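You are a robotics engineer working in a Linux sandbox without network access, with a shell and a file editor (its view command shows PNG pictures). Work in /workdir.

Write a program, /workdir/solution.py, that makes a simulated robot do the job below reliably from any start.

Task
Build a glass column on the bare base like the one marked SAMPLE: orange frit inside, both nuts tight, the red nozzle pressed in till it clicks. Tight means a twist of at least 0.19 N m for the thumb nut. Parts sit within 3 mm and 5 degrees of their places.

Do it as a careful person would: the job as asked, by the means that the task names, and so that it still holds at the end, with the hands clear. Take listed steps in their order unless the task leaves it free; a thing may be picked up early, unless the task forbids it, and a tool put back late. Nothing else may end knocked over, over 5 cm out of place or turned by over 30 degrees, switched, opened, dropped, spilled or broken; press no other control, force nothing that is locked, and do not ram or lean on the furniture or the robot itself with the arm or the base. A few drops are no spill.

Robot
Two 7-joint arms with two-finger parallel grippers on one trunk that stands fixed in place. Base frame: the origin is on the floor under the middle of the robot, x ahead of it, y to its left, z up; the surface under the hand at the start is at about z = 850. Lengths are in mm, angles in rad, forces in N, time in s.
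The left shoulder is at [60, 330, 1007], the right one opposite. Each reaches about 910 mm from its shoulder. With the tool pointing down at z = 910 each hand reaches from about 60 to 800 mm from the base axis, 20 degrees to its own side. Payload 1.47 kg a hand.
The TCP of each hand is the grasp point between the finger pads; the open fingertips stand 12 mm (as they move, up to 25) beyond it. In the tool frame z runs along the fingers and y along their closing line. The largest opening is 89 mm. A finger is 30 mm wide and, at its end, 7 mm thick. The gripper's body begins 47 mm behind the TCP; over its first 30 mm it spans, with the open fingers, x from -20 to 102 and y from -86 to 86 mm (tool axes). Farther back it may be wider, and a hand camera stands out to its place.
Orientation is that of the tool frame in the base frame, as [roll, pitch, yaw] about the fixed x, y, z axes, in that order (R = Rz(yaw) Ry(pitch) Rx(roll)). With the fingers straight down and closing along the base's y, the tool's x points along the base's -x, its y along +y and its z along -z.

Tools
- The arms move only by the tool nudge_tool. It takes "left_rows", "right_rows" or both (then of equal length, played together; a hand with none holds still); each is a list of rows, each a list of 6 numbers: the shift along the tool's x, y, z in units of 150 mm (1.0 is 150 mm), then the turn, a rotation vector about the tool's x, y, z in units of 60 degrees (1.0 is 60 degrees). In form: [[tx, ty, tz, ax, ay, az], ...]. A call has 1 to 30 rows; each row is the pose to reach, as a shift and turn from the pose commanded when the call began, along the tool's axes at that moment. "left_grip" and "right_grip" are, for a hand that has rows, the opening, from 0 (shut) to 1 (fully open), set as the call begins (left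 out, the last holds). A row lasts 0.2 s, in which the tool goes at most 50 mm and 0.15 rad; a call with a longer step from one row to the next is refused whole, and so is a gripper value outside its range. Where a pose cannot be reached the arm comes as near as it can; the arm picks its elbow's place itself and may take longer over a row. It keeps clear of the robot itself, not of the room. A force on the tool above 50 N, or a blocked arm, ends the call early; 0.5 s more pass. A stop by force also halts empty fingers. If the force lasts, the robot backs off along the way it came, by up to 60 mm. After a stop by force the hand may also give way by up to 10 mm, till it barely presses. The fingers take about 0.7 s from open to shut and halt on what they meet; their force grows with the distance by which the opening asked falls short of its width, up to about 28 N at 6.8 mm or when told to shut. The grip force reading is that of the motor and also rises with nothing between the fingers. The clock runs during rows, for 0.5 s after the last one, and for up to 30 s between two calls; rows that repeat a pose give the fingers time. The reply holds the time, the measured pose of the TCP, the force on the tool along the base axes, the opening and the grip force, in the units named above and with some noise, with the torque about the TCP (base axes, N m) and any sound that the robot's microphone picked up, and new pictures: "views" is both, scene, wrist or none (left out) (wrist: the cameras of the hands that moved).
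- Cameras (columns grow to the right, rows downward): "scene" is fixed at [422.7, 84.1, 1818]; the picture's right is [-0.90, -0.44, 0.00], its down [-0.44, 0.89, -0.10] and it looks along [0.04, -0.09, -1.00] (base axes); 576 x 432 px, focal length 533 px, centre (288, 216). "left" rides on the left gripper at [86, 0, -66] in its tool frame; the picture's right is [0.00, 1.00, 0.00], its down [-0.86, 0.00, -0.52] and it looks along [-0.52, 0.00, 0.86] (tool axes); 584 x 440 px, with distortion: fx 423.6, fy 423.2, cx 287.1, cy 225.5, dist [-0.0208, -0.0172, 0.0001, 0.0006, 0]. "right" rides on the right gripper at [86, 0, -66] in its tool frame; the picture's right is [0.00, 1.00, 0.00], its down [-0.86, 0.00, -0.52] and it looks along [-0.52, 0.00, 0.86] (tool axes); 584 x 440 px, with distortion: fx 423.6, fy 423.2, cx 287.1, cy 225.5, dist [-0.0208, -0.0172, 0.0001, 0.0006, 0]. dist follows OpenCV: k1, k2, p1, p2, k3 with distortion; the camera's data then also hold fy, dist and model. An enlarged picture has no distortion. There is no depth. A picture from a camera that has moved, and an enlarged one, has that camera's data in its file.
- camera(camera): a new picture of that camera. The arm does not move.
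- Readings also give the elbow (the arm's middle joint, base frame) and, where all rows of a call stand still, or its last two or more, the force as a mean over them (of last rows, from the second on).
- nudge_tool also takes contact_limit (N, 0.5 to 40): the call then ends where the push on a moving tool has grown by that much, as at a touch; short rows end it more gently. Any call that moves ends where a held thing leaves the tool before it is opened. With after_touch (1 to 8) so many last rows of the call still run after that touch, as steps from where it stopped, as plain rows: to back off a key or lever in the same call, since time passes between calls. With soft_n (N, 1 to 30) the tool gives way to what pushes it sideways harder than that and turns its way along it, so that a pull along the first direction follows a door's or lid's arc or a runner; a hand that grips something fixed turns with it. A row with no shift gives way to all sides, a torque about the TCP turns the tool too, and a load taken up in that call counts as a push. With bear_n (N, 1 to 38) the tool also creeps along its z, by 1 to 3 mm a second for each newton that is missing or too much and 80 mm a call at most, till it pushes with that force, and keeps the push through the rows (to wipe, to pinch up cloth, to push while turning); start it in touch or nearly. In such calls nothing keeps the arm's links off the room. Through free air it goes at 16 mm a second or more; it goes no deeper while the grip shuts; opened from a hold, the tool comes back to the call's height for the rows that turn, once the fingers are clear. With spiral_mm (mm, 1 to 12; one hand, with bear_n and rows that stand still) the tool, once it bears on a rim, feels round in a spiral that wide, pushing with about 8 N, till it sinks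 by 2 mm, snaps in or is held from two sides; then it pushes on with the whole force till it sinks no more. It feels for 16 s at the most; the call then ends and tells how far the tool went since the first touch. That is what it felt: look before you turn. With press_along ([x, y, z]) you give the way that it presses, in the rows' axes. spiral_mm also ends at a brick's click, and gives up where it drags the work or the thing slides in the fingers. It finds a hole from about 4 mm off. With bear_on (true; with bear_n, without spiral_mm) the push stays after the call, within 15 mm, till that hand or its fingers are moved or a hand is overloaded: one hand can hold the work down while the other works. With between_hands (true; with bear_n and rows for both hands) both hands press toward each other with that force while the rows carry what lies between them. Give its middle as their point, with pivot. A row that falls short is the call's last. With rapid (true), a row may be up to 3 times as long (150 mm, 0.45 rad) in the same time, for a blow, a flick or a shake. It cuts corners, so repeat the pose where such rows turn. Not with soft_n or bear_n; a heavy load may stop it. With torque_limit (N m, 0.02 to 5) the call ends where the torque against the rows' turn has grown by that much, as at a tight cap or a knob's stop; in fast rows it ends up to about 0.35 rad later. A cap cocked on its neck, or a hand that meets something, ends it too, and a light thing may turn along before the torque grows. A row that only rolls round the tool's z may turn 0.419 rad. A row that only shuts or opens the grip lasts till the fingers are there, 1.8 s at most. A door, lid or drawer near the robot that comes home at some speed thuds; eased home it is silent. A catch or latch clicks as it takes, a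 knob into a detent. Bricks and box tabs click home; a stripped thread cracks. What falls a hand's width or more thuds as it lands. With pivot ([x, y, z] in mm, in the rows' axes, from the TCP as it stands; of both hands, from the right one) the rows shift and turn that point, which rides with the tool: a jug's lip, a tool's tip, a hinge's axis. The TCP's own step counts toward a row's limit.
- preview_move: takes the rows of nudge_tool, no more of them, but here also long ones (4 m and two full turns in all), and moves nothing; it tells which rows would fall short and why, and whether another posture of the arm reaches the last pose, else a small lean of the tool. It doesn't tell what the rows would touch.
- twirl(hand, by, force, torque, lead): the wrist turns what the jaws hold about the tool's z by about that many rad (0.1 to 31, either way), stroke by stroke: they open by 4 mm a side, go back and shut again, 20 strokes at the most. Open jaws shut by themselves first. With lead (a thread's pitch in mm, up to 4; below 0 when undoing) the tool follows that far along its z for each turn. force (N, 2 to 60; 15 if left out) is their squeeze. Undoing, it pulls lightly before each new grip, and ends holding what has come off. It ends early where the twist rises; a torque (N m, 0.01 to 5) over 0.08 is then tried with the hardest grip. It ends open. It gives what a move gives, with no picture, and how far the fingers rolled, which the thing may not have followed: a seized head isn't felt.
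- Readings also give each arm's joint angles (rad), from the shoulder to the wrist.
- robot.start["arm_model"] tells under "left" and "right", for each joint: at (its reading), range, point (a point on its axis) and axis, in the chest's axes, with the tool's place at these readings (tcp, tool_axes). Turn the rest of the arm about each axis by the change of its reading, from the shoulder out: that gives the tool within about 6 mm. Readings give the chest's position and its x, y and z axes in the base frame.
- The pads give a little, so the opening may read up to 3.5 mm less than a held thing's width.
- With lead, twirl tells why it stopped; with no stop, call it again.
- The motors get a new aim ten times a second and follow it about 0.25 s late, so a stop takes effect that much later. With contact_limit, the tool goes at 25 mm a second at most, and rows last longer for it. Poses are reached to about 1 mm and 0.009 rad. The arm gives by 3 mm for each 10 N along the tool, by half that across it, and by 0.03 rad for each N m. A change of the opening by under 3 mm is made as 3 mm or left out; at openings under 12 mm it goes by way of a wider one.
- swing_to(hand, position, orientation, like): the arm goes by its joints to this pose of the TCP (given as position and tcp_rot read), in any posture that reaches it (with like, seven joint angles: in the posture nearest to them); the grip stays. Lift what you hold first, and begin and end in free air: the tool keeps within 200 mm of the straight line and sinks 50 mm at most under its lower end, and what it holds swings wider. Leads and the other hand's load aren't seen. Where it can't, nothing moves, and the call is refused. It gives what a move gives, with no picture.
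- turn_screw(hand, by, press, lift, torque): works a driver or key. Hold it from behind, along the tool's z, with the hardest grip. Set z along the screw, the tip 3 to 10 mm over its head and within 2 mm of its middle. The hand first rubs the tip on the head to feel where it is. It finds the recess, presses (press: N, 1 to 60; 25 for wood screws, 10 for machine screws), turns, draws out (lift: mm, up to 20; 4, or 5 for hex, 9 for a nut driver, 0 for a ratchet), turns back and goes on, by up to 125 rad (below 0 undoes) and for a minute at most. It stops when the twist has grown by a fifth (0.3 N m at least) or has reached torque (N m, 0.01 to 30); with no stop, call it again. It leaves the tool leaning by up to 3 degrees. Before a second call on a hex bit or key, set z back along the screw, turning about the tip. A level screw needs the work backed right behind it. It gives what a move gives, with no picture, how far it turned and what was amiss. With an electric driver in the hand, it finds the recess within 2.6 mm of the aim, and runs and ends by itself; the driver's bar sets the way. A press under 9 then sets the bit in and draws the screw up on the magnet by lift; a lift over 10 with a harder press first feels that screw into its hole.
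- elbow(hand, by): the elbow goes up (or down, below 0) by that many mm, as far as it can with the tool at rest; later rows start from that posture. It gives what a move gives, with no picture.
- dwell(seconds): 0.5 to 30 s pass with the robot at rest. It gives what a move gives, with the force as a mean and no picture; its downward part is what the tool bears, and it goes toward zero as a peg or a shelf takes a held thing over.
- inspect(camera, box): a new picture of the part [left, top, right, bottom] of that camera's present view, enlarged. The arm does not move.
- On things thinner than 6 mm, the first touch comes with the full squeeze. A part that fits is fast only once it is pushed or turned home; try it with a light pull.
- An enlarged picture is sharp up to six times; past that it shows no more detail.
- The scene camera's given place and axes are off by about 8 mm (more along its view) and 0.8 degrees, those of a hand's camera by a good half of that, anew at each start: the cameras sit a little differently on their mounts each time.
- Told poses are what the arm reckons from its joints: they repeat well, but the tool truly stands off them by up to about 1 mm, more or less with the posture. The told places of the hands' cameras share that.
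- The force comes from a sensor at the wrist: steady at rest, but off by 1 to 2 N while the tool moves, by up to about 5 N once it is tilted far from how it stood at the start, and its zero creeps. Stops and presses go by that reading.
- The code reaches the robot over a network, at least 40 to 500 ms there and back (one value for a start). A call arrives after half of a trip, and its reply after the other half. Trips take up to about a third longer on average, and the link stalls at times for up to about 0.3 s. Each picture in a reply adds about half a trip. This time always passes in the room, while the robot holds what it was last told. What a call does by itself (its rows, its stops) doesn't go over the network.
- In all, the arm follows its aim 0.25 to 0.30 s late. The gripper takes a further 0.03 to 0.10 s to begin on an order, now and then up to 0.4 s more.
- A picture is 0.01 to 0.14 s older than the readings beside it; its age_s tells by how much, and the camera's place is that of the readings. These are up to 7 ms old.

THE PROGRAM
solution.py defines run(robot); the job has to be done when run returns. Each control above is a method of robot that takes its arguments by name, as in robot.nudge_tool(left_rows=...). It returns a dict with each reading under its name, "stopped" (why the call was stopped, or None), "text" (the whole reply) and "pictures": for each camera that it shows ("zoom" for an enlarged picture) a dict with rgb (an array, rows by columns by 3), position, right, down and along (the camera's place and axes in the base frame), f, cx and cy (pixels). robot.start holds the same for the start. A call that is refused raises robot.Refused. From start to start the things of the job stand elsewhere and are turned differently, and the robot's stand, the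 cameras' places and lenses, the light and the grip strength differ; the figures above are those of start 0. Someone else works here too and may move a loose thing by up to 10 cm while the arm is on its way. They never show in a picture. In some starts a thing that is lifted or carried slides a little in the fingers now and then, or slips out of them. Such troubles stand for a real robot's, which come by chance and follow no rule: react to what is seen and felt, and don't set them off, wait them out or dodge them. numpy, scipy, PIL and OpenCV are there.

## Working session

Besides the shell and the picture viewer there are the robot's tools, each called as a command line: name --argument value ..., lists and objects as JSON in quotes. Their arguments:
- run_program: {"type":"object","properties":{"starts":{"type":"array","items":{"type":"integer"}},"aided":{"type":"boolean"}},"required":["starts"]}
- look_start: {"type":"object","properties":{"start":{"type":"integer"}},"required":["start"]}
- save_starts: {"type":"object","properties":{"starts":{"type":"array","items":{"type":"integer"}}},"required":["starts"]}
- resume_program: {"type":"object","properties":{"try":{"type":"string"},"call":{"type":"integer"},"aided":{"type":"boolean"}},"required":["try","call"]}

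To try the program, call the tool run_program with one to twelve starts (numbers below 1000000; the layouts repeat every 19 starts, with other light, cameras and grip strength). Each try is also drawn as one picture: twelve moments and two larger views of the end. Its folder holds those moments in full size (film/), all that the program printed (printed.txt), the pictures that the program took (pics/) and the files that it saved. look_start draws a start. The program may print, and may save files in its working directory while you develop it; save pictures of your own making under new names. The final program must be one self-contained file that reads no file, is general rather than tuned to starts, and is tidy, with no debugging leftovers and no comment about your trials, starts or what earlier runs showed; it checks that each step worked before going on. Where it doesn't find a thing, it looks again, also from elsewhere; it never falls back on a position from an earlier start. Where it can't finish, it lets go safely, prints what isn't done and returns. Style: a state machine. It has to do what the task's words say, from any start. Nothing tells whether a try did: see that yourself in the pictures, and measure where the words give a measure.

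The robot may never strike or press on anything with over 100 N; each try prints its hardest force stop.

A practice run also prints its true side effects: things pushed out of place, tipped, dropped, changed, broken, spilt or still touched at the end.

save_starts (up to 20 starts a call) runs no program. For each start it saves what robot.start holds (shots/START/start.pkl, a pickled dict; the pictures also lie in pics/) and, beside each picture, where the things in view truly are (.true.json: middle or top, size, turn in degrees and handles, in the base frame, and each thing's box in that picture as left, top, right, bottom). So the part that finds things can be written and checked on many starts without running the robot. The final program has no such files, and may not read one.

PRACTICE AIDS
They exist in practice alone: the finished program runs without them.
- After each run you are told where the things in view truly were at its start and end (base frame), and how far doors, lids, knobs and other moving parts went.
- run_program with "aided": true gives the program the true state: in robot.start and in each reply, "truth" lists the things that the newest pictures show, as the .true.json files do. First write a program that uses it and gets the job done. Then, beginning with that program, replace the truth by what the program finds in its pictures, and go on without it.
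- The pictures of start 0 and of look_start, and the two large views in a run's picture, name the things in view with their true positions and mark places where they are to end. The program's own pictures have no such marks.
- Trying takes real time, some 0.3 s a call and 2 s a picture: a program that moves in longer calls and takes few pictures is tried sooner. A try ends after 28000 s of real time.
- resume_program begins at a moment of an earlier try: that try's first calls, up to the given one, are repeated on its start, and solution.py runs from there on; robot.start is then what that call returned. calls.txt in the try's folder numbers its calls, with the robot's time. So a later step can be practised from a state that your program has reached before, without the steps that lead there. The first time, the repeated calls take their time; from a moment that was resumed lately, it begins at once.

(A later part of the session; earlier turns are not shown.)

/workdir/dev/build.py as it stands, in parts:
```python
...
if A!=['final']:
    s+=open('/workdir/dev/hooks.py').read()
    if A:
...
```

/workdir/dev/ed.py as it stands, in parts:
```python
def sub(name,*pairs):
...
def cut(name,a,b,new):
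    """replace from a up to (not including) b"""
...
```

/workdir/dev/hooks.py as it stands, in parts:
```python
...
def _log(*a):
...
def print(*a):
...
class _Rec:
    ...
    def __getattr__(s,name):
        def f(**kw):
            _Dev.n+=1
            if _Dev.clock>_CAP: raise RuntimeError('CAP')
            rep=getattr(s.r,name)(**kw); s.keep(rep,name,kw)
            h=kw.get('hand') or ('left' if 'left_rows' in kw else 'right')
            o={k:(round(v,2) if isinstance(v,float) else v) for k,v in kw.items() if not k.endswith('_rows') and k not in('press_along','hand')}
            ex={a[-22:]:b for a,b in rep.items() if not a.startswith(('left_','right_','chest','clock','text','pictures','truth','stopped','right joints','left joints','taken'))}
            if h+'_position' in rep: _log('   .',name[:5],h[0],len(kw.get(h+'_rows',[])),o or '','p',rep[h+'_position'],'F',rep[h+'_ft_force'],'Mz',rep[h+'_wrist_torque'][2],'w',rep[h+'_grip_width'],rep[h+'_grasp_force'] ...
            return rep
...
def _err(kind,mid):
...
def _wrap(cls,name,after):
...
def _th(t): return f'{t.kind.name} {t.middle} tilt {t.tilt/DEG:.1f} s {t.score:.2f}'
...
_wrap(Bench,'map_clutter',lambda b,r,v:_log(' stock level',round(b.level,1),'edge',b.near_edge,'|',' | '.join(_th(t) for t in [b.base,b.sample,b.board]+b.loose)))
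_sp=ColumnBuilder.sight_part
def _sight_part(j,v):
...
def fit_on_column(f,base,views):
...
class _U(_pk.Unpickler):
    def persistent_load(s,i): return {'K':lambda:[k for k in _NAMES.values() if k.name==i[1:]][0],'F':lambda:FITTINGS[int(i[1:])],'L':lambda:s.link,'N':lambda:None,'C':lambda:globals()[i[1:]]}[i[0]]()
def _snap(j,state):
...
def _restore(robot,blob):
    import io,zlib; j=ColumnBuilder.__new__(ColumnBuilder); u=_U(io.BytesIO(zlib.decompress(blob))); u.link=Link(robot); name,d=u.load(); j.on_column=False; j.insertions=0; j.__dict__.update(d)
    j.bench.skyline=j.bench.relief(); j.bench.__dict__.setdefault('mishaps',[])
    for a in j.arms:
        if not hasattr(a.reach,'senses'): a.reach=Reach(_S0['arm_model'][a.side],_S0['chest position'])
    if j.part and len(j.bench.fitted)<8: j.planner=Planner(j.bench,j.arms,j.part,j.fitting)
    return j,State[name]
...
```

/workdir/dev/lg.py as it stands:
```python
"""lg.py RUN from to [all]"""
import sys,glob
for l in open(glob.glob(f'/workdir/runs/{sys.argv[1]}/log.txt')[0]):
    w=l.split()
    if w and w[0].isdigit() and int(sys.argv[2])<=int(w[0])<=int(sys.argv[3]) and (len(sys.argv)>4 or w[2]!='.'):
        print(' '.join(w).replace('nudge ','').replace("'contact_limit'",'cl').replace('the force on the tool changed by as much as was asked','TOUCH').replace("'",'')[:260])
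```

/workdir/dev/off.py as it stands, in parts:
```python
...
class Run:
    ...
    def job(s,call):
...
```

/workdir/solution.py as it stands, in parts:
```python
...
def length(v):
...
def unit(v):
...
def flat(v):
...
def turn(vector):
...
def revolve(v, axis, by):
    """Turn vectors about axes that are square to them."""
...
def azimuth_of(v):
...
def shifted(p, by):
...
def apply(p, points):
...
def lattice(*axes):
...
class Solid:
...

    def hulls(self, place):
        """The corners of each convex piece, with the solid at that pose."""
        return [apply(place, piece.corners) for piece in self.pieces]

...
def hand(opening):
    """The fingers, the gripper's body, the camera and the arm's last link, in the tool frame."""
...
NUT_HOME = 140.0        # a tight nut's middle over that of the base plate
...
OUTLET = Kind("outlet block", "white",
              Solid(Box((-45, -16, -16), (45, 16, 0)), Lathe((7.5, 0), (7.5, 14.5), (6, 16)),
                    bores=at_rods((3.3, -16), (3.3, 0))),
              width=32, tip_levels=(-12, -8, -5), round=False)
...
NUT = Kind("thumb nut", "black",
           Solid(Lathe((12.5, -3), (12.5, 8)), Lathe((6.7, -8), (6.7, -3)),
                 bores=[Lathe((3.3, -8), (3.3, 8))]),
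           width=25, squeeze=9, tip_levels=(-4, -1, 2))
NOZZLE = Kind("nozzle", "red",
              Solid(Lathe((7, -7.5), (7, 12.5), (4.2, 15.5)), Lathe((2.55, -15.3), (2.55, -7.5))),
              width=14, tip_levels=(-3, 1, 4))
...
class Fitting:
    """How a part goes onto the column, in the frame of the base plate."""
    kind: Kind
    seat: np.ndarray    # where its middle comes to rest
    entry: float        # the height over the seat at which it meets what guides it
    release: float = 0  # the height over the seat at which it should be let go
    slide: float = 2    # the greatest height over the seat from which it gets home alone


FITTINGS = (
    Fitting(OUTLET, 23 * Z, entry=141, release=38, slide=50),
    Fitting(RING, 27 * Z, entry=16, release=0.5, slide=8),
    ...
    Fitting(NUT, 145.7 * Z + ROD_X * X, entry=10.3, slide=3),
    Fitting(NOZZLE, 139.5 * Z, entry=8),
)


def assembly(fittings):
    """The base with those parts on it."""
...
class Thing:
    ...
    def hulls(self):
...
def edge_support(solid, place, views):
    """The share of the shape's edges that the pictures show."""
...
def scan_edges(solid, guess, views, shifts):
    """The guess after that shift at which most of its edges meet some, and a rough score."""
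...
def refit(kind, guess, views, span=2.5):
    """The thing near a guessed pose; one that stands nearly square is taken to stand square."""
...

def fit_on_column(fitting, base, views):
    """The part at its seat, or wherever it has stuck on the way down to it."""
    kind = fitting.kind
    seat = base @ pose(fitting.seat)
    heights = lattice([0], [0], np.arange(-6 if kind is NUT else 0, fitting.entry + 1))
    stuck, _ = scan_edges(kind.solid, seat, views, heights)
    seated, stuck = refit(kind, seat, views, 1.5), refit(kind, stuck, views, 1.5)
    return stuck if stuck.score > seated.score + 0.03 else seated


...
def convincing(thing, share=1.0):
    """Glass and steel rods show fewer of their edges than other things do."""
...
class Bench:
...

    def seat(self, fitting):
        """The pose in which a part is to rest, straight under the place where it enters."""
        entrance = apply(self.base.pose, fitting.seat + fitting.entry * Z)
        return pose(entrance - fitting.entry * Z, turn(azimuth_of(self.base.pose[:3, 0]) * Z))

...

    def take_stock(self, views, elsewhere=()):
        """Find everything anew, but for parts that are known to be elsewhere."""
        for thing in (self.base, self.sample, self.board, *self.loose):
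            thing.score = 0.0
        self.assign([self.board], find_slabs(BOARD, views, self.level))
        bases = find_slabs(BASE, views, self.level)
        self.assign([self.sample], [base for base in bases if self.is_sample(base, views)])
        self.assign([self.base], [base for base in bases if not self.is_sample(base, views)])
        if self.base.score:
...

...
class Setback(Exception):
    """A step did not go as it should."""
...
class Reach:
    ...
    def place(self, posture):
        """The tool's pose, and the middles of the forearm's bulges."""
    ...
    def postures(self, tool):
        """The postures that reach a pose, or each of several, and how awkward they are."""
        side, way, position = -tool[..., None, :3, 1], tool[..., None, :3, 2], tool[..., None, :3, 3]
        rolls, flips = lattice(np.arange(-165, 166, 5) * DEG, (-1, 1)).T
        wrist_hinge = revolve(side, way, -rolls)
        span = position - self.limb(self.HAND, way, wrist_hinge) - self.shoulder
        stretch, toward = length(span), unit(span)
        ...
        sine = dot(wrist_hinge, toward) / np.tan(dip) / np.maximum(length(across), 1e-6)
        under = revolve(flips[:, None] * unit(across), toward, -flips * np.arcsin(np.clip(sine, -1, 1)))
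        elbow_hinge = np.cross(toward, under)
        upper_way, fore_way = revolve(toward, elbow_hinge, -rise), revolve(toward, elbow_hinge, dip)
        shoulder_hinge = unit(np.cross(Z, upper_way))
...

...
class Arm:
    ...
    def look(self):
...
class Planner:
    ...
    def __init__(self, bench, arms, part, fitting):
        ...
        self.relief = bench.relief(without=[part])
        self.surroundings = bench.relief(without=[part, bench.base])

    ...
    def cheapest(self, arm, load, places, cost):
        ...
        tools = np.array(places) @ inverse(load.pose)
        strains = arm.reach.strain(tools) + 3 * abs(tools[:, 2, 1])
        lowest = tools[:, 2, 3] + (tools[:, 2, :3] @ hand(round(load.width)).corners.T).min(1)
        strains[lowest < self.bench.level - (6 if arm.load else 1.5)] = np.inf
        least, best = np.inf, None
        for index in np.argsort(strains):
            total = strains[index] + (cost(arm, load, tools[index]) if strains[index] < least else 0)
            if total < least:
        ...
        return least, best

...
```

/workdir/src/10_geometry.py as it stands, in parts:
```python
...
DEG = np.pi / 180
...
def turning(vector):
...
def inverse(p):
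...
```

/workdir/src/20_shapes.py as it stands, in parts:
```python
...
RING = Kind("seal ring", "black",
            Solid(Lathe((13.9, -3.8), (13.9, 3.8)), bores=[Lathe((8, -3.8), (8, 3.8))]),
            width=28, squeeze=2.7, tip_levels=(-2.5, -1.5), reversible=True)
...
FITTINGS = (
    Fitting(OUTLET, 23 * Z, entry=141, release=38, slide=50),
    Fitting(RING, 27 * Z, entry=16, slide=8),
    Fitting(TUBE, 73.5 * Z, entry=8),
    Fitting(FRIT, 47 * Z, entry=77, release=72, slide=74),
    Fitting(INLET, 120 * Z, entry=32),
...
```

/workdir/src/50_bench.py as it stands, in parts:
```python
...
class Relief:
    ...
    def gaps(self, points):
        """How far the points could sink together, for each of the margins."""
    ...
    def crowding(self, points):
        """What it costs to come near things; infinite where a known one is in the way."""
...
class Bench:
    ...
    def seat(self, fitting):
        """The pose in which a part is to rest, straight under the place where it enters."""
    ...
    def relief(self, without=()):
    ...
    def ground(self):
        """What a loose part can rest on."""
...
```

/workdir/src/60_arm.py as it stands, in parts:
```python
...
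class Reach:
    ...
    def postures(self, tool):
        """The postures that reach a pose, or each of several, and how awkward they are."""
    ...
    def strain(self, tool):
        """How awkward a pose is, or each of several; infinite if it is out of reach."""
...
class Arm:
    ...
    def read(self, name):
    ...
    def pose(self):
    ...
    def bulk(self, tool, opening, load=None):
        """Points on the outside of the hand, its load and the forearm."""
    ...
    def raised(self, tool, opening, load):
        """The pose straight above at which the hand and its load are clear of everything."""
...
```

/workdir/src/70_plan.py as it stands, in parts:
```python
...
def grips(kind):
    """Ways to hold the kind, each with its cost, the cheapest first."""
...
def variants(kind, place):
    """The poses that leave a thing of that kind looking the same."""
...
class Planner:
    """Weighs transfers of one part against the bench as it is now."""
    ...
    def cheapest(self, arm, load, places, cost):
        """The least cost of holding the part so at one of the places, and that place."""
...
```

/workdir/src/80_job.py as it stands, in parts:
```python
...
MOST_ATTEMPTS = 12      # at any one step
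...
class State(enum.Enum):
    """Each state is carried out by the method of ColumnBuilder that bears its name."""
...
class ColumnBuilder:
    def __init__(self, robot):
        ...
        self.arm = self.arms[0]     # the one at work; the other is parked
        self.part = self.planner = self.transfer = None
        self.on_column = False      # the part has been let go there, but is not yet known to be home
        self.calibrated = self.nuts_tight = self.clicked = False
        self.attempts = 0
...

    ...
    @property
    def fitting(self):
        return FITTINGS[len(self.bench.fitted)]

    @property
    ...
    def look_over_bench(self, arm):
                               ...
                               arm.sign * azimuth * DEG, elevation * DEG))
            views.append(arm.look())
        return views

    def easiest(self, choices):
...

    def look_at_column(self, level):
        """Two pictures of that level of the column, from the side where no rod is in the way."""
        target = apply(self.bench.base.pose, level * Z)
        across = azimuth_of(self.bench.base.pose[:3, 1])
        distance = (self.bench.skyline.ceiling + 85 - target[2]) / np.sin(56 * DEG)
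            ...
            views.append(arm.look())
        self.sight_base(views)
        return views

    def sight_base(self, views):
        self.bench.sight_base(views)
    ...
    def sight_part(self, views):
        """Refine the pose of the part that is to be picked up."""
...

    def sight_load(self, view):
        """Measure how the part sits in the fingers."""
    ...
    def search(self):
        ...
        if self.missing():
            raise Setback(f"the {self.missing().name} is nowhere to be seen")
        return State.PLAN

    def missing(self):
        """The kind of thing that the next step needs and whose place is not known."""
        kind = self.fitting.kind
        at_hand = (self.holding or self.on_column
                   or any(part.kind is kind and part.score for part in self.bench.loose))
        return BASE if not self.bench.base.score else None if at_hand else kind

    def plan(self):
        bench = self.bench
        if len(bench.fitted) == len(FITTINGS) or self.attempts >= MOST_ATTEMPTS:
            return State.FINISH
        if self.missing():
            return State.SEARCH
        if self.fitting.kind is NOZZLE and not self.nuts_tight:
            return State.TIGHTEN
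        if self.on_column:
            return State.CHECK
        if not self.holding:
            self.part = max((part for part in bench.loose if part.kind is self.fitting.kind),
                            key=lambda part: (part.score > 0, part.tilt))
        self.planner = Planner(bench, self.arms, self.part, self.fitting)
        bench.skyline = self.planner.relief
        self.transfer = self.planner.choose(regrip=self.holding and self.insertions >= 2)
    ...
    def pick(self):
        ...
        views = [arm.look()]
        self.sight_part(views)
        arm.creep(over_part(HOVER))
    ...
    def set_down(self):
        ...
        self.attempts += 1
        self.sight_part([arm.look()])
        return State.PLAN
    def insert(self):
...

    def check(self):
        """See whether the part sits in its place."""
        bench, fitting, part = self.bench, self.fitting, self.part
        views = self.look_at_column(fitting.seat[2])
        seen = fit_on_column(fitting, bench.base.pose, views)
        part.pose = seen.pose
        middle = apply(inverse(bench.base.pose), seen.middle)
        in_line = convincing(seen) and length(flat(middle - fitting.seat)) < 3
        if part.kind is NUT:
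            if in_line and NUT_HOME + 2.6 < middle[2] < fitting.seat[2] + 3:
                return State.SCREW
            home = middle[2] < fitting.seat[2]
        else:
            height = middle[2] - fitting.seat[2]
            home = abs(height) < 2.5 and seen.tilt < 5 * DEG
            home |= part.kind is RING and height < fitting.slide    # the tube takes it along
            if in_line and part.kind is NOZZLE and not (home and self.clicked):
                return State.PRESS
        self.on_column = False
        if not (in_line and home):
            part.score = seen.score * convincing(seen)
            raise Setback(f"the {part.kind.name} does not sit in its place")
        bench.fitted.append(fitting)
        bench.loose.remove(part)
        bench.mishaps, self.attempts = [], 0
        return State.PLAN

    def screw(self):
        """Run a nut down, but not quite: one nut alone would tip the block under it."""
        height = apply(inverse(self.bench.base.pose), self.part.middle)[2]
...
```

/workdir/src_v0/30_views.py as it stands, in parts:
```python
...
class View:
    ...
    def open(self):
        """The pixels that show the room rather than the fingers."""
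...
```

```bash
cd /workdir && cat > /tmp/r4.py <<'EOF'
exec(open('/workdir/dev/off.py').read())
r=Run('025_start12'); j=r.job(45); b=j.bench
b.loose.pop(0); b.fitted.append(FITTINGS[0]); part=b.loose[0]; P=Planner(b,j.arms,part,FITTINGS[1])
for c,L in grips(RING):
    u=L.pose[:3,2]; p=round(np.arctan2(u[0],-u[2])/DEG)
    if c<7.2 and p in(50,60,-50) and abs(c-3*abs(p*DEG)-2*(p!=0)-(p<0))<.1:
        for a in j.arms:
            print(p,a.side,'pick',round(P.cheapest(a,L,variants(RING,part.pose),P.pick_cost)[0],1))
            for sp in(90,270):
                T=b.seat(FITTINGS[1])@turning(sp*DEG*Z)@inverse(L.pose); q,s=a.reach.postures(T); k=s.argmin(); U=a.raised(T,28,L)
                print('   ',sp,T[:3,2],q[k],s[k].round(1),'up',a.reach.strain(U).round(1),'gap',P.relief.gaps(a.bulk(T,28))[0].round(1),'crowd',round(P.surroundings.crowding(a.bulk(T,34)),1))
EOF
python3 /tmp/r4.py; python3 - <<'EOF'
import json,glob
for n in range(19):
    o={}
    for f in glob.glob(f'/workdir/shots/{n}/pics/*.true.json'):
        d=json.load(open(f)); d=d if isinstance(d,list) else d.get('things',d)
        for t in d:
            if t['name']=='column base': o=t
    print(n,[round(x) for x in o.get('centre',o.get('middle',[0,0]))[:2]],o.get('turn',o.get('yaw')),end='; ')
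print(o)
EOF
```

```text
50 left pick 2.6
    90 [ 0.7  0.2 -0.6] [ 1.3  0.6 -0.1  1.6 -0.9  1.1  2. ] 0.5 up 1.7 gap -15.5 crowd inf
    270 [-0.7 -0.2 -0.6] [ 0.6  1.3  0.4  0.4  0.4  1.9 -2. ] 121.1 up inf gap 1.1 crowd 11.7
50 right pick 10.8
    90 [ 0.7  0.2 -0.6] [ 0.7 -0.4 -0.5  2.7 -2.4  0.1  2.3] 2.6 up 2.3 gap -15.5 crowd inf
    270 [-0.7 -0.2 -0.6] [-0.1  0.8  0.7  1.4 -0.2  2.  -2.8] 2.8 up 6.0 gap 1.1 crowd 11.7
60 left pick 5.0
    90 [ 0.8  0.3 -0.5] [ 1.5  0.6 -0.3  1.6 -1.   1.1  2.1] 0.6 up 2.1 gap -27.6 crowd inf
    270 [-0.8 -0.3 -0.5] [ 0.5  1.3  0.4  0.4  0.5  2.  -2. ] 138.4 up inf gap 1.0 crowd 25.0
60 right pick 11.1
    90 [ 0.8  0.3 -0.5] [-0.3 -0.6  0.9  2.8  2.9  0.3 -2.4] 114.2 up 2.8 gap -27.6 crowd inf
    270 [-0.8 -0.3 -0.5] [-0.   0.9  0.6  1.2 -0.2  2.2 -2.8] 3.7 up inf gap 1.0 crowd 25.0
-50 left pick inf
    90 [-0.7 -0.2 -0.6] [0.6 1.3 0.4 0.4 0.4 1.9 1.1] 120.8 up inf gap 1.1 crowd 11.7
    270 [ 0.7  0.2 -0.6] [ 1.3  0.6 -0.1  1.6 -0.9  1.1 -1.1] 0.2 up 1.6 gap -4.5 crowd inf
-50 right pick inf
    90 [-0.7 -0.2 -0.6] [0.3 0.6 0.1 1.4 0.  2.  0.1] 0.2 up 3.8 gap 1.1 crowd 11.7
    270 [ 0.7  0.2 -0.6] [ 0.6 -0.4 -0.3  2.7 -2.5  0.1 -0.7] 2.0 up 2.1 gap -4.5 crowd inf
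0 [553, -140] -179.0; 1 [624, -186] -90.0; 2 [561, -381] 137.0; 3 [495, -111] -144.0; 4 [411, 57] -92.0; 5 [588, -197] -170.0; 6 [496, -94] 17.0; 7 [625, -105] -82.0; 8 [422, -222] 97.0; 9 [457, -212] -76.0; 10 [506, -75] 42.0; 11 [358, -142] 80.0; 12 [437, -176] -72.0; 13 [604, -224] -60.0; 14 [516, -198] -21.0; 15 [610, -126] -92.0; 16 [440, -151] -89.0; 17 [567, -111] 109.0; 18 [393, -440] 169.0; {'name': 'column base', 'centre': [393.0, -440.0, 927.0], 'size': [112.0, 84.0, 155.0], 'yaw': 169.0, 'tilt': 0, 'foot_top_z': [850.0, 1005.0]}
```

```bash
cd /workdir && cat > /tmp/e.py <<'EOF'
import sys; sys.path.insert(0,'/workdir/dev')
from ed import *
sub('60','''        rolls, flips = lattice(np.arange(-165, 166, 5) * DEG, (-1, 1)).T
        wrist_hinge = revolve(side, way, -rolls)
''','''        wrist_hinge = revolve(side, way, np.arange(-165, 166, 6) * DEG)
''','''        under = revolve(flips[:, None] * unit(across), toward, -flips * np.arcsin(np.clip(sine, -1, 1)))
        elbow_hinge = np.cross(toward, under)
''','''        upward = np.sign(across[..., 2])
        over = revolve(upward[..., None] * unit(across), toward, upward * np.arcsin(np.clip(sine, -1, 1)))
        elbow_hinge = np.cross(over, toward)
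''','The postures that reach a pose, or each of several, and how awkward they are.','The elbow-up postures for a pose, or for each of several, and how awkward they are.')
sub('20','''    """How a part goes onto the column, in the frame of the base plate."""''','''    """How a part goes onto its host, in the host's frame."""''',
'''FITTINGS = (
''','''FITTINGS = (        # their host is the base
''','''    Fitting(NOZZLE, 139.5 * Z, entry=8),
)
''','''    Fitting(NOZZLE, 139.5 * Z, entry=8),
)
# The rods leave the hand little room, so the ring is best put on the outlet block beforehand.
RING_ON_OUTLET = Fitting(RING, 4 * Z, entry=16, slide=8)
''')
cut('50','    def seat(self','    def hulls(self','''    def part(self, kind):
        """A loose part of that kind. One that lies askew goes first, while there is more room."""
        return max((part for part in self.loose if part.kind is kind),
                   key=lambda part: (part.score > 0, part.tilt))

    def next_fitting(self):
        if not self.fitted and self.part(RING).score and self.part(OUTLET).tilt < 3 * DEG:
            return RING_ON_OUTLET
        return FITTINGS[len(self.fitted)]

    def host(self, fitting):
        return self.part(OUTLET) if fitting is RING_ON_OUTLET else self.base

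    def seat(self, fitting):
        """The pose in which a part is to rest, straight under the place where it enters."""
        host = self.host(fitting).pose
        entrance = apply(host, fitting.seat + fitting.entry * Z)
        return pose(entrance - fitting.entry * Z, turn(azimuth_of(host[:3, 0]) * Z))

''')
sub('50','''    def take_stock(self''','''    def sight_part(self, part, views):
        """Refine a loose part's pose; it counts as missing unless the last view shows it."""
        kind = part.kind
        guess, _ = scan_edges(kind.solid, part.pose, views, lattice(*[np.arange(-4, 4.1)] * 2, [0]))
        part.pose = refit(kind, guess, views).pose
        gap = self.ground().gaps(apply(part.pose, kind.solid.skin))[0]
        if abs(gap) < 4:
            part.pose = refit(kind, shifted(part.pose, -gap * Z), views, rise=0.03).pose
        part.score = edge_support(kind.solid, part.pose, views[-1:])
        part.score *= convincing(part)

    def take_stock(self''')
sub('70','bench.relief(without=[part, bench.base])','bench.relief(without=[part, bench.host(fitting)])',
'''        strains = arm.reach.strain(tools) + 3 * abs(tools[:, 2, 1])
        lowest = tools[:, 2, 3] + (tools[:, 2, :3] @ hand(round(load.width)).corners.T).min(1)
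        strains[lowest < self.bench.level - (6 if arm.load else 1.5)] = np.inf
''','''        lowest = tools[:, 2, 3] + (tools[:, 2, :3] @ hand(round(load.width)).corners.T).min(1)
        above = lowest > self.bench.level - (6 if arm.load else 1.5)
        tools, places = tools[above], np.array(places)[above]
        strains = arm.reach.strain(tools) + 3 * abs(tools[:, 2, 1])
''')
sub('80','''        self.part = self.planner = self.transfer = None
        self.on_column = False      # the part has been let go there, but is not yet known to be home
''','''        self.fitting = self.part = self.planner = self.transfer = None
        self.placed = False         # the part is on its host, but not yet known to be home
''','''    def fitting(self):
        return FITTINGS[len(self.bench.fitted)]
''','''    def host(self):
        return self.bench.host(self.fitting)
''','''    def look_at_column(self, level):
        """Two pictures of that level of the column, from the side where no rod is in the way."""
        target = apply(self.bench.base.pose, level * Z)
        across = azimuth_of(self.bench.base.pose[:3, 1])''','''    def look_at_host(self, level):
        """Two pictures of that level over the host, from the side where no rod is in the way."""
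        target = apply(self.host.pose, level * Z)
        across = azimuth_of(self.host.pose[:3, 1])''','''            views.append(arm.look())
        self.sight_base(views)
        return views''','''            views.append(arm.look())
        self.sight(self.host, views)
        return views''')
cut('80','    def sight_base(self','    def sight_load','''    def sight(self, thing, views):
        if thing is self.bench.base:
            self.bench.sight_base(views)
        else:
            self.bench.sight_part(thing, views)
        if not thing.score:
            raise Setback(f"the {thing.kind.name} is not where it was")

''')
cut('80','    def missing(self','        self.planner = Planner','''    def missing(self):
        """A thing that the next step needs and whose place is not known."""
        needed = [self.bench.base, self.host]
        if not (self.holding or self.placed):
            needed.append(self.bench.part(self.fitting.kind))
        return next((thing for thing in needed if not thing.score), None)

    def plan(self):
        bench = self.bench
        if len(bench.fitted) == len(FITTINGS) or self.attempts >= MOST_ATTEMPTS:
            return State.FINISH
        if not (self.holding or self.placed):
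            self.fitting = bench.next_fitting()
            self.part = bench.part(self.fitting.kind)
            self.placed = self.part.kind is RING and not (self.part.score or self.attempts)
        if self.missing():
            return State.SEARCH
        if self.fitting.kind is NOZZLE and not self.nuts_tight:
            return State.TIGHTEN
        if self.placed:
            return State.CHECK
''')
cut('80','    def check(self','    def screw(self','''    def check(self):
        """See whether the part sits in its place."""
        bench, fitting, part = self.bench, self.fitting, self.part
        views = self.look_at_host(fitting.seat[2])
        seen = fit_on_host(fitting, self.host.pose, views)
        part.pose, part.score = seen.pose, 0.0
        off = apply(inverse(self.host.pose), seen.middle) - fitting.seat
        in_line = convincing(seen) and length(flat(off)) < 3
        if part.kind is NUT:
            home = fitting.seat[2] + off[2] < NUT_HOME + 2.6
            if in_line and not home and off[2] < 3:
                return State.SCREW
        elif part.kind is RING:
            home = off[2] < fitting.slide       # the tube takes it the rest of the way
        else:
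            home = abs(off[2]) < 2.5 and seen.tilt < 5 * DEG
            if in_line and part.kind is NOZZLE and not (home and self.clicked):
                return State.PRESS
        self.placed = False
        if not (in_line and home):
            part.score = seen.score * convincing(seen)
            raise Setback(f"the {part.kind.name} does not sit in its place")
        if self.host is bench.base:
            bench.fitted.append(fitting)
            bench.loose.remove(part)
            bench.mishaps, self.attempts = [], 0
        return State.PLAN

''')
p='/workdir/src/80_job.py'; s=open(p).read()
s=s.replace('self.on_column','self.placed').replace('look_at_column','look_at_host').replace('self.sight_base(views)','self.sight(self.host, views)').replace('self.sight_part(views','self.sight(part, views').replace('self.sight_part([','self.sight(self.part, [').replace('{self.missing().name}','{self.missing().kind.name}')
open(p,'w').write(s)
sub('45','def fit_on_column(fitting, base, views)','def fit_on_host(fitting, host, views)','seat = base @','seat = host @')
cut('/workdir/dev/hooks.py','_sp=ColumnBuilder','_fih=','''_wrap(Bench,'sight_part',lambda b,r,t,v:_log(' part',_th(t),f'raw {edge_support(t.kind.solid,t.pose,v[-1:]):.2f}',_err(t.kind,t.middle)))
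''')
p='/workdir/dev/hooks.py'; s=open(p).read().replace('fit_on_column','fit_on_host').replace('j.on_column=False;','j.placed=False; j.fitting=FITTINGS[0];').replace("'press_along','hand')","'press_along','hand','position','orientation','like')").replace("'taken'))}","'taken','hardest','stops','force stops'))}"); open(p,'w').write(s)
EOF
python3 /tmp/e.py && python3 /tmp/k2.py 2>/dev/null| sed -n '2,4p;27,31p' && python3 dev/build.py && python3 -m pyflakes solution.py 2>&1 | head
```

```text
[ 1.1 -0.3 -0.3  1.8 -0.1  1.6 -2.4] 0.77 0.0 -8
[ 0.5 -0.2 -0.   1.7  0.   1.6 -1.7] 0.33 0.0 0
[-0.  -0.2 -0.   1.7  0.1  1.7 -1.8] 0.52 0.0 0
50 0 [ 1.3  0.3 -0.4  2.5  1.2 -0.6 -0.4] 1.66 0.0 7 972.0
50 45 [ 0.1  0.2  0.   2.6 -0.8 -0.6  0.3] 1.79 0.0 0 972.0
50 90 [-0.   0.2  0.2  2.3  1.2  0.9 -2.3] 2.01 0.0 -3 1064.0
50 135 [-0.1  0.6  0.3  1.7  0.5  1.4 -2.4] 2.09 0.0 -10 1067.0
50 180 [ 0.   1.   0.6  1.  -0.1  2.  -2.6] 4.15 0.0 -28 1068.0
python3.13: No module named pyflakes
```

run_program --starts '[1,12]' --aided true

```text
start 1: the program ran to its end; ended at 90 s after 53 calls; force stops 0; side effects: none; picture: runs/027_start1/film.png
truly, at the start (base frame, mm): column base middle [624.0, -186.0, 927.0], turned -90.0 degrees; outlet block middle [476.0, -353.0, 866.0], turned -134.0 degrees; seal ring middle [704.0, -87.0, 854.0], turned -81.0 degrees; column tube middle [492.0, -227.0, 892.0], turned -32.0 degrees; frit middle [495.0, -99.0, 858.0], turned -178.0 degrees; inlet block middle [716.0, 19.0, 862.0], turned -92.0 degrees; thumb nut middle [585.0, -40.0, 858.0], turned -14.0 degrees; thumb nut middle [434.0, -64.0, 858.0], turned -133.0 degrees; inlet nozzle middle [528.0, -112.0, 865.0], turned 175.0 degrees; column parts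 board middle [600.0, 115.0, 858.0], turned -90.0 degrees; lab cleaner bottle trigger middle [793.0, -345.0, 1030.0], turned to -0.0 degrees (shut 0.0, open 20.0); sponge middle [800.0, -240.0, 866.0]; lab cleaner bottle middle [820.0, -360.0, 962.0], turned -30.0 degrees
truly, at the end (base frame, mm): column base middle [624.0, -186.0, 927.0], turned -90.0 degrees; outlet block middle [476.0, -353.0, 866.0], turned -134.0 degrees; seal ring middle [704.0, -87.0, 854.0], turned -81.0 degrees; column tube middle [492.0, -227.0, 892.0], turned -32.0 degrees; frit middle [495.0, -99.0, 858.0], turned -178.0 degrees; inlet block middle [716.0, 19.0, 862.0], turned -92.0 degrees; thumb nut middle [585.0, -40.0, 858.0], turned -14.0 degrees; thumb nut middle [434.0, -64.0, 858.0], turned -133.0 degrees; inlet nozzle middle [528.0, -112.0, 865.0], turned 175.0 degrees; lab cleaner bottle trigger middle [793.0, -345.0, 1030.0], turned to -0.0 degrees (shut 0.0, open 20.0); lab cleaner bottle middle [820.0, -360.0, 962.0], turned -30.0 degrees; sponge middle [800.0, -240.0, 866.0]; dial middle [830.0, -130.0, 898.0], turned to 0.0 degrees (shut 0.0, open 355.0); kitchen timer middle [830.0, -130.0, 867.0], turned -90.0 degrees; beaker middle [810.0, -20.0, 898.0], turned -90.0 degrees
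truly, parts that move: lab cleaner bottle trigger turns from 0 (shut) to 20 (open) degrees: -0 at the start, -0 to -0 on the way, -0 at the end; dial turns from 0 (shut) to 355 (open) degrees: 0 at the start, 0 to 0 on the way, 0 at the end; balance switch turns from 0 (shut) to 24 (open) degrees: -0 at the start, -0 to -0 on the way, -0 at the end
[53] n.py", line 2065, in persistent_id
    if isinstance(o,Fitting): return 'F%d'%FITTINGS.index(o)
                                           ~~~~~~~~~~~~~~^^^
ValueError: tuple.index(x): x not in tuple

real 115 cpu 37

start 12: the program ran to its end; ended at 74 s after 49 calls; force stops 0; side effects: none; picture: runs/027_start12/film.png
truly, at the start (base frame, mm): column base middle [437.0, -176.0, 927.0], turned -72.0 degrees; outlet block middle [432.0, -310.0, 866.0], turned 21.0 degrees; seal ring middle [495.0, -30.0, 854.0], turned 93.0 degrees; column tube middle [351.0, -205.0, 892.0], turned -85.0 degrees; frit middle [594.0, -19.0, 858.0], turned 29.0 degrees; inlet block middle [379.0, 146.0, 862.0], turned -127.0 degrees; thumb nut middle [349.0, -18.0, 858.0], turned -179.0 degrees; thumb nut middle [385.0, 63.0, 858.0], turned -19.0 degrees; inlet nozzle middle [641.0, 79.0, 857.0], turned -103.0 degrees; column parts board middle [532.0, 120.0, 858.0], turned -103.0 degrees; lab cleaner bottle trigger middle [693.0, -345.0, 1030.0], turned to -0.0 degrees (shut 0.0, open 20.0); sponge middle [700.0, -240.0, 866.0]; dial middle [730.0, -130.0, 898.0], turned to 0.0 degrees (shut 0.0, open 355.0); beaker middle [710.0, -20.0, 898.0], turned -90.0 degrees
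truly, at the end (base frame, mm): column base middle [437.0, -176.0, 927.0], turned -72.0 degrees; outlet block middle [432.0, -310.0, 866.0], turned 21.0 degrees; seal ring middle [495.0, -30.0, 854.0], turned 93.0 degrees; column tube middle [351.0, -205.0, 892.0], turned -85.0 degrees; frit middle [594.0, -19.0, 858.0], turned 29.0 degrees; inlet block middle [379.0, 146.0, 862.0], turned -127.0 degrees; thumb nut middle [349.0, -18.0, 858.0], turned -179.0 degrees; thumb nut middle [385.0, 63.0, 858.0], turned -19.0 degrees; inlet nozzle middle [641.0, 79.0, 857.0], turned -103.0 degrees; lab cleaner bottle trigger middle [693.0, -345.0, 1030.0], turned to -0.0 degrees (shut 0.0, open 20.0); lab cleaner bottle middle [720.0, -360.0, 962.0], turned -30.0 degrees; sponge middle [700.0, -240.0, 866.0]; dial middle [730.0, -130.0, 898.0], turned to 0.0 degrees (shut 0.0, open 355.0); kitchen timer middle [730.0, -130.0, 867.0], turned -90.0 degrees; beaker middle [710.0, -20.0, 898.0], turned -90.0 degrees
truly, parts that move: lab cleaner bottle trigger turns from 0 (shut) to 20 (open) degrees: -0 at the start, -0 to -0 on the way, -0 at the end; dial turns from 0 (shut) to 355 (open) degrees: 0 at the start, 0 to 0 on the way, 0 at the end; tare key slides from 0 (shut) to 3 (open) mm: -0 at the start, -0 to -0 on the way, -0 at the end
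[49] n.py", line 2065, in persistent_id
    if isinstance(o,Fitting): return 'F%d'%FITTINGS.index(o)
                                           ~~~~~~~~~~~~~~^^^
ValueError: tuple.index(x): x not in tuple

real 104 cpu 39
```

```bash
cd /workdir && sed -i "s/'F%d'%FITTINGS.index(o)/'F%d'%(*FITTINGS,RING_ON_OUTLET).index(o)/; s/'F':lambda:FITTINGS\[/'F':lambda:(*FITTINGS,RING_ON_OUTLET)[/" dev/hooks.py && python3 dev/build.py && python3 dev/lg.py 027_start1 0 53 a | cut -c1-70 | awk 'NR%3==0' | head -20; python3 dev/su.py '027*' p
```

```text
2 4 . swing l 0 p [431.9, 268.4, 1136.2] F [0.5, 0.3, 0.0] Mz 0.0 w 88
5 9 . l 1 {left_grip: 1.0} p [219.8, 550.1, 1151.9] F [0.1, -0.1, -0.1
8 14 . swing r 0 p [326.9, -460.9, 1164.3] F [-0.4, -0.2, -0.2] Mz 0.0
11 18 . r 1 {right_grip: 1.0} p [219.9, -550.3, 1151.6] F [0.0, -0.1, 
15 25 . l 1 {views: wrist} p [438.8, 79.5, 1149.8] F [0.1, 0.3, 0.0] M
18 31 . l 1 {views: wrist} p [495.2, 153.5, 1154.7] F [0.0, 0.1, 0.2] 
21 35 . l 1 {views: wrist} p [524.6, 305.1, 1167.2] F [0.0, -0.1, 0.4]
24 41 . swing l 0 p [671.6, 239.5, 1161.1] F [0.0, -0.1, -0.1] Mz -0.0
27 45 . l 1 {views: wrist} p [663.9, 17.5, 1160.1] F [0.2, 0.5, -0.6] 
30 50 . swing l 0 p [531.5, 252.3, 1149.9] F [0.4, -0.1, -0.1] Mz 0.0 
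33 55 . swing l 0 p [343.8, 522.3, 1156.1] F [0.3, -0.1, 0.0] Mz -0.01
36 62 . swing r 0 p [438.2, -79.5, 1150.0] F [-0.2, 0.0, 0.1] Mz -0.01
39 68 . swing r 0 p [495.4, -153.2, 1154.3] F [-0.1, 0.1, -0.2] Mz 0.0
42 73 . swing r 0 p [524.6, -306.3, 1166.9] F [-0.1, 0.1, -0.2] Mz -0.
45 77 . r 1 {views: wrist} p [597.1, -181.5, 1169.7] F [-0.5, -0.1, -0
48 83 . swing r 0 p [664.3, -17.5, 1160.3] F [0.7, 0.0, -0.7] Mz -0.03
51 87 . r 1 {views: wrist} p [566.7, -155.7, 1176.8] F [0.6, -0.3, -0.
53 90 base 6 base [ 626.2 -187.2 857.1] tilt 0.1 s 0.65 yaw 90.1 err [
53 90 PLAN 0
start1  s: 53 right seal ring direct pitch 0 [-0. 0. 22.3] | 53 Traceback (most recent call last):
start12  s: 49 right seal ring direct pitch 0 [-0. 0. 22.3] | 49 Traceback (most recent call last):
```

run_program --starts '[1,12,6,7]' --aided true

```text
start 1: the program ran to its end; ended at 1492 s after 633 calls; force stops 0; side effects: none; picture: runs/028_start1/film.png
truly, at the start (base frame, mm): column base middle [624.0, -186.0, 927.0], turned -90.0 degrees; outlet block middle [476.0, -353.0, 866.0], turned -134.0 degrees; seal ring middle [704.0, -87.0, 854.0], turned -81.0 degrees; column tube middle [492.0, -227.0, 892.0], turned -32.0 degrees; frit middle [495.0, -99.0, 858.0], turned -178.0 degrees; inlet block middle [716.0, 19.0, 862.0], turned -92.0 degrees; thumb nut middle [585.0, -40.0, 858.0], turned -14.0 degrees; thumb nut middle [434.0, -64.0, 858.0], turned -133.0 degrees; inlet nozzle middle [528.0, -112.0, 865.0], turned 175.0 degrees; column parts board middle [600.0, 115.0, 858.0], turned -90.0 degrees; lab cleaner bottle trigger middle [793.0, -345.0, 1030.0], turned to -0.0 degrees (shut 0.0, open 20.0); sponge middle [800.0, -240.0, 866.0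]; lab cleaner bottle middle [820.0, -360.0, 962.0], turned -30.0 degrees
truly, at the end (base frame, mm): column base middle [624.0, -186.0, 927.0], turned -90.0 degrees; outlet block middle [624.0, -186.0, 880.0], turned -90.0 degrees; seal ring middle [628.0, -185.0, 895.0], turned -131.0 degrees; column tube middle [492.0, -227.0, 892.0], turned -32.0 degrees; frit middle [495.0, -99.0, 858.0], turned -178.0 degrees; inlet block middle [716.0, 19.0, 862.0], turned -92.0 degrees; thumb nut middle [585.0, -40.0, 858.0], turned -14.0 degrees; thumb nut middle [434.0, -64.0, 858.0], turned -133.0 degrees; inlet nozzle middle [528.0, -112.0, 865.0], turned 175.0 degrees
truly, parts that move: lab cleaner bottle trigger turns from 0 (shut) to 20 (open) degrees: -0 at the start, -0 to -0 on the way, -0 at the end; dial turns from 0 (shut) to 355 (open) degrees: 0 at the start, 0 to 0 on the way, 0 at the end; balance switch turns from 0 (shut) to 24 (open) degrees: -0 at the start, -0 to -0 on the way, -0 at the end; heater dial turns from 0 (shut) to 140 (open) degrees: 0 at the start, 0 to 0 on the way, 0 at the end
[633] Not done: seal ring not fitted, glass tube not fitted, frit not fitted, inlet block not fitted, thumb nut not fitted, thumb nut not fitted, nozzle not fitted, nuts not tight.
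real 2189 cpu 873

start 12: the program ran to its end; ended at 1228 s after 556 calls; force stops 0; side effects: none; picture: runs/028_start12/film.png
truly, at the start (base frame, mm): column base middle [437.0, -176.0, 927.0], turned -72.0 degrees; outlet block middle [432.0, -310.0, 866.0], turned 21.0 degrees; seal ring middle [495.0, -30.0, 854.0], turned 93.0 degrees; column tube middle [351.0, -205.0, 892.0], turned -85.0 degrees; frit middle [594.0, -19.0, 858.0], turned 29.0 degrees; inlet block middle [379.0, 146.0, 862.0], turned -127.0 degrees; thumb nut middle [349.0, -18.0, 858.0], turned -179.0 degrees; thumb nut middle [385.0, 63.0, 858.0], turned -19.0 degrees; inlet nozzle middle [641.0, 79.0, 857.0], turned -103.0 degrees; column parts board middle [532.0, 120.0, 858.0], turned -103.0 degrees; lab cleaner bottle trigger middle [693.0, -345.0, 1030.0], turned to -0.0 degrees (shut 0.0, open 20.0); sponge middle [700.0, -240.0, 866.0]; dial middle [730.0, -130.0, 898.0], turned to 0.0 degrees (shut 0.0, open 355.0); beaker middle [710.0, -20.0, 898.0], turned -90.0 degrees
truly, at the end (base frame, mm): column base middle [443.0, -183.0, 927.0], turned -74.0 degrees; outlet block middle [443.0, -183.0, 880.0], turned 106.0 degrees; seal ring middle [444.0, -183.0, 884.0], turned 170.0 degrees; column tube middle [444.0, -183.0, 930.0], turned -83.0 degrees; frit middle [443.0, -184.0, 904.0], turned -102.0 degrees; inlet block middle [443.0, -183.0, 977.0], turned -74.0 degrees; thumb nut middle [434.0, -150.0, 997.0], turned -71.0 degrees; thumb nut middle [452.0, -215.0, 997.0], turned 40.0 degrees; inlet nozzle middle [416.0, -29.0, 857.0], turned -120.0 degrees
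truly, parts that move: lab cleaner bottle trigger turns from 0 (shut) to 20 (open) degrees: -0 at the start, -0 to -0 on the way, -0 at the end; dial turns from 0 (shut) to 355 (open) degrees: 0 at the start, 0 to 0 on the way, 0 at the end; tare key slides from 0 (shut) to 3 (open) mm: -0 at the start, -0 to -0 on the way, -0 at the end; heater dial turns from 0 (shut) to 140 (open) degrees: 0 at the start, 0 to 0 on the way, 0 at the end; vortex speed dial turns from 0 (shut) to 120 (open) degrees: 0 at the start, 0 to 0 on the way, 0 at the end
[556] Not done: nozzle not fitted.
real 1709 cpu 66

start 6: the program ran to its end; ended at 1300 s after 590 calls; force stops 0; side effects: none; picture: runs/028_start6/film.png
truly, at the start (base frame, mm): column base middle [496.0, -94.0, 927.0], turned 17.0 degrees; outlet block middle [682.0, -248.0, 866.0], turned 108.0 degrees; seal ring middle [719.0, -54.0, 854.0], turned 111.0 degrees; column tube middle [609.0, -167.0, 892.0], turned -161.0 degrees; frit middle [486.0, 109.0, 858.0], turned -12.0 degrees; inlet block middle [635.0, -22.0, 862.0], turned 87.0 degrees; thumb nut middle [694.0, 1.0, 858.0], turned -132.0 degrees; thumb nut middle [708.0, 217.0, 858.0], turned 103.0 degrees; inlet nozzle middle [481.0, 162.0, 865.0], turned 84.0 degrees; column parts board middle [600.0, 115.0, 858.0], turned -90.0 degrees
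truly, at the end (base frame, mm): column base middle [496.0, -94.0, 927.0], turned 17.0 degrees; outlet block middle [681.0, -247.0, 866.0], turned 108.0 degrees; seal ring middle [682.0, -248.0, 881.0], turned -7.0 degrees; column tube middle [609.0, -167.0, 892.0], turned -161.0 degrees; frit middle [486.0, 109.0, 858.0], turned -12.0 degrees; inlet block middle [635.0, -22.0, 862.0], turned 87.0 degrees; thumb nut middle [694.0, 1.0, 858.0], turned -132.0 degrees; thumb nut middle [708.0, 217.0, 858.0], turned 103.0 degrees; inlet nozzle middle [481.0, 162.0, 865.0], turned 84.0 degrees
truly, parts that move: dial turns from 0 (shut) to 355 (open) degrees: 0 at the start, 0 to 0 on the way, 0 at the end; lab cleaner bottle trigger turns from 0 (shut) to 20 (open) degrees: -0 at the start, -0 to -0 on the way, -0 at the end; heater switch turns from 0 (shut) to 24 (open) degrees: -0 at the start, -0 to -0 on the way, -0 at the end; heater dial turns from 0 (shut) to 140 (open) degrees: 0 at the start, 0 to 0 on the way, 0 at the end; vortex speed dial turns from 0 (shut) to 120 (open) degrees: 0 at the start, 0 to 0 on the way, 0 at the end; balance switch turns from 0 (shut) to 24 (open) degrees: -0 at the start, -0 to -0 on the way, -0 at the end
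[590] Not done: outlet block not fitted, seal ring not fitted, glass tube not fitted, frit not fitted, inlet block not fitted, thumb nut not fitted, thumb nut not fitted, nozzle not fitted, nuts not tight.
real 1363 cpu 224

start 7: the program ran to its end; ended at 1425 s after 602 calls; force stops 0; side effects: none; picture: runs/028_start7/film.png
truly, at the start (base frame, mm): column base middle [625.0, -105.0, 927.0], turned -82.0 degrees; outlet block middle [447.0, -355.0, 866.0], turned 76.0 degrees; seal ring middle [431.0, 7.0, 854.0], turned 15.0 degrees; column tube middle [477.0, -94.0, 892.0], turned -49.0 degrees; frit middle [715.0, -112.0, 858.0], turned -162.0 degrees; inlet block middle [481.0, -182.0, 862.0], turned -115.0 degrees; thumb nut middle [702.0, 186.0, 858.0], turned -129.0 degrees; thumb nut middle [543.0, -270.0, 858.0], turned 89.0 degrees; inlet nozzle middle [495.0, 9.0, 865.0], turned -30.0 degrees; column parts board middle [600.0, 115.0, 858.0], turned -90.0 degrees
truly, at the end (base frame, mm): column base middle [627.0, -106.0, 927.0], turned -84.0 degrees; outlet block middle [627.0, -106.0, 880.0], turned 96.0 degrees; seal ring middle [627.0, -106.0, 884.0], turned -17.0 degrees; column tube middle [628.0, -107.0, 930.0], turned -44.0 degrees; frit middle [627.0, -106.0, 904.0], turned 81.0 degrees; inlet block middle [627.0, -107.0, 977.0], turned -84.0 degrees; thumb nut middle [624.0, -72.0, 997.0], turned -148.0 degrees; thumb nut middle [631.0, -140.0, 996.0], turned 123.0 degrees; inlet nozzle middle [627.0, -107.0, 996.0], turned -17.0 degrees
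truly, parts that move: dial turns from 0 (shut) to 355 (open) degrees: 0 at the start, 0 to 0 on the way, 0 at the end; lab cleaner bottle trigger turns from 0 (shut) to 20 (open) degrees: -0 at the start, -0 to -0 on the way, -0 at the end; heater dial turns from 0 (shut) to 140 (open) degrees: 0 at the start, 0 to 0 on the way, 0 at the end; vortex switch turns from 0 (shut) to 24 (open) degrees: -0 at the start, -0 to -0 on the way, -0 at the end; vortex speed dial turns from 0 (shut) to 120 (open) degrees: 0 at the start, 0 to 0 on the way, 0 at the end
[602] The column is built.
real 1798 cpu 68
```

```bash
cd /workdir; wc -l src/*.py; python3 dev/su.py '028*' p | cut -c1-220 | head -150
```

```text
  116 src/10_geometry.py
  265 src/20_shapes.py
  230 src/30_views.py
  198 src/35_find.py
  101 src/40_calib.py
   46 src/45_near.py
  202 src/50_bench.py
  281 src/60_arm.py
  157 src/70_plan.py
  412 src/80_job.py
 2008 total
start1 1492 s: 53 right seal ring direct pitch 0 [-0. 0. 22.3] | 67 right seal ring direct pitch 0 [-1.5 0. 21.8] | 91 CHECK: seal ring does not sit in its place | 91 right outlet block direct pitch 0 [ 0. -0. 16.6] | 10
start6 1299 s: 50 right seal ring direct pitch 20 [-11.3 0. 23.4] | 65 right seal ring direct pitch 20 [-11.5 0. 23. ] | 91 CHECK: outlet block is not where it was | 141 SEARCH: outlet block is nowhere to be seen++++++++
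start7 1424 s: 54 right seal ring direct pitch 0 [-0. 0. 22.3] | 68 right seal ring direct pitch -1 [-0.3 0.1 22. ] | 94 right outlet block direct pitch 0 [ 0. -0. 16.6] | 105 right outlet block direct pitch 2 [-1.4 -0. 
start12 1228 s: 48 right seal ring direct pitch 0 [-0. 0. 22.3] | 60 right seal ring direct pitch -1 [-0.3 -0.1 22.3] | 82 right outlet block direct pitch 0 [ 0. -0. 16.6] | 92 right outlet block direct pitch 1 [-0.1 0. 
```

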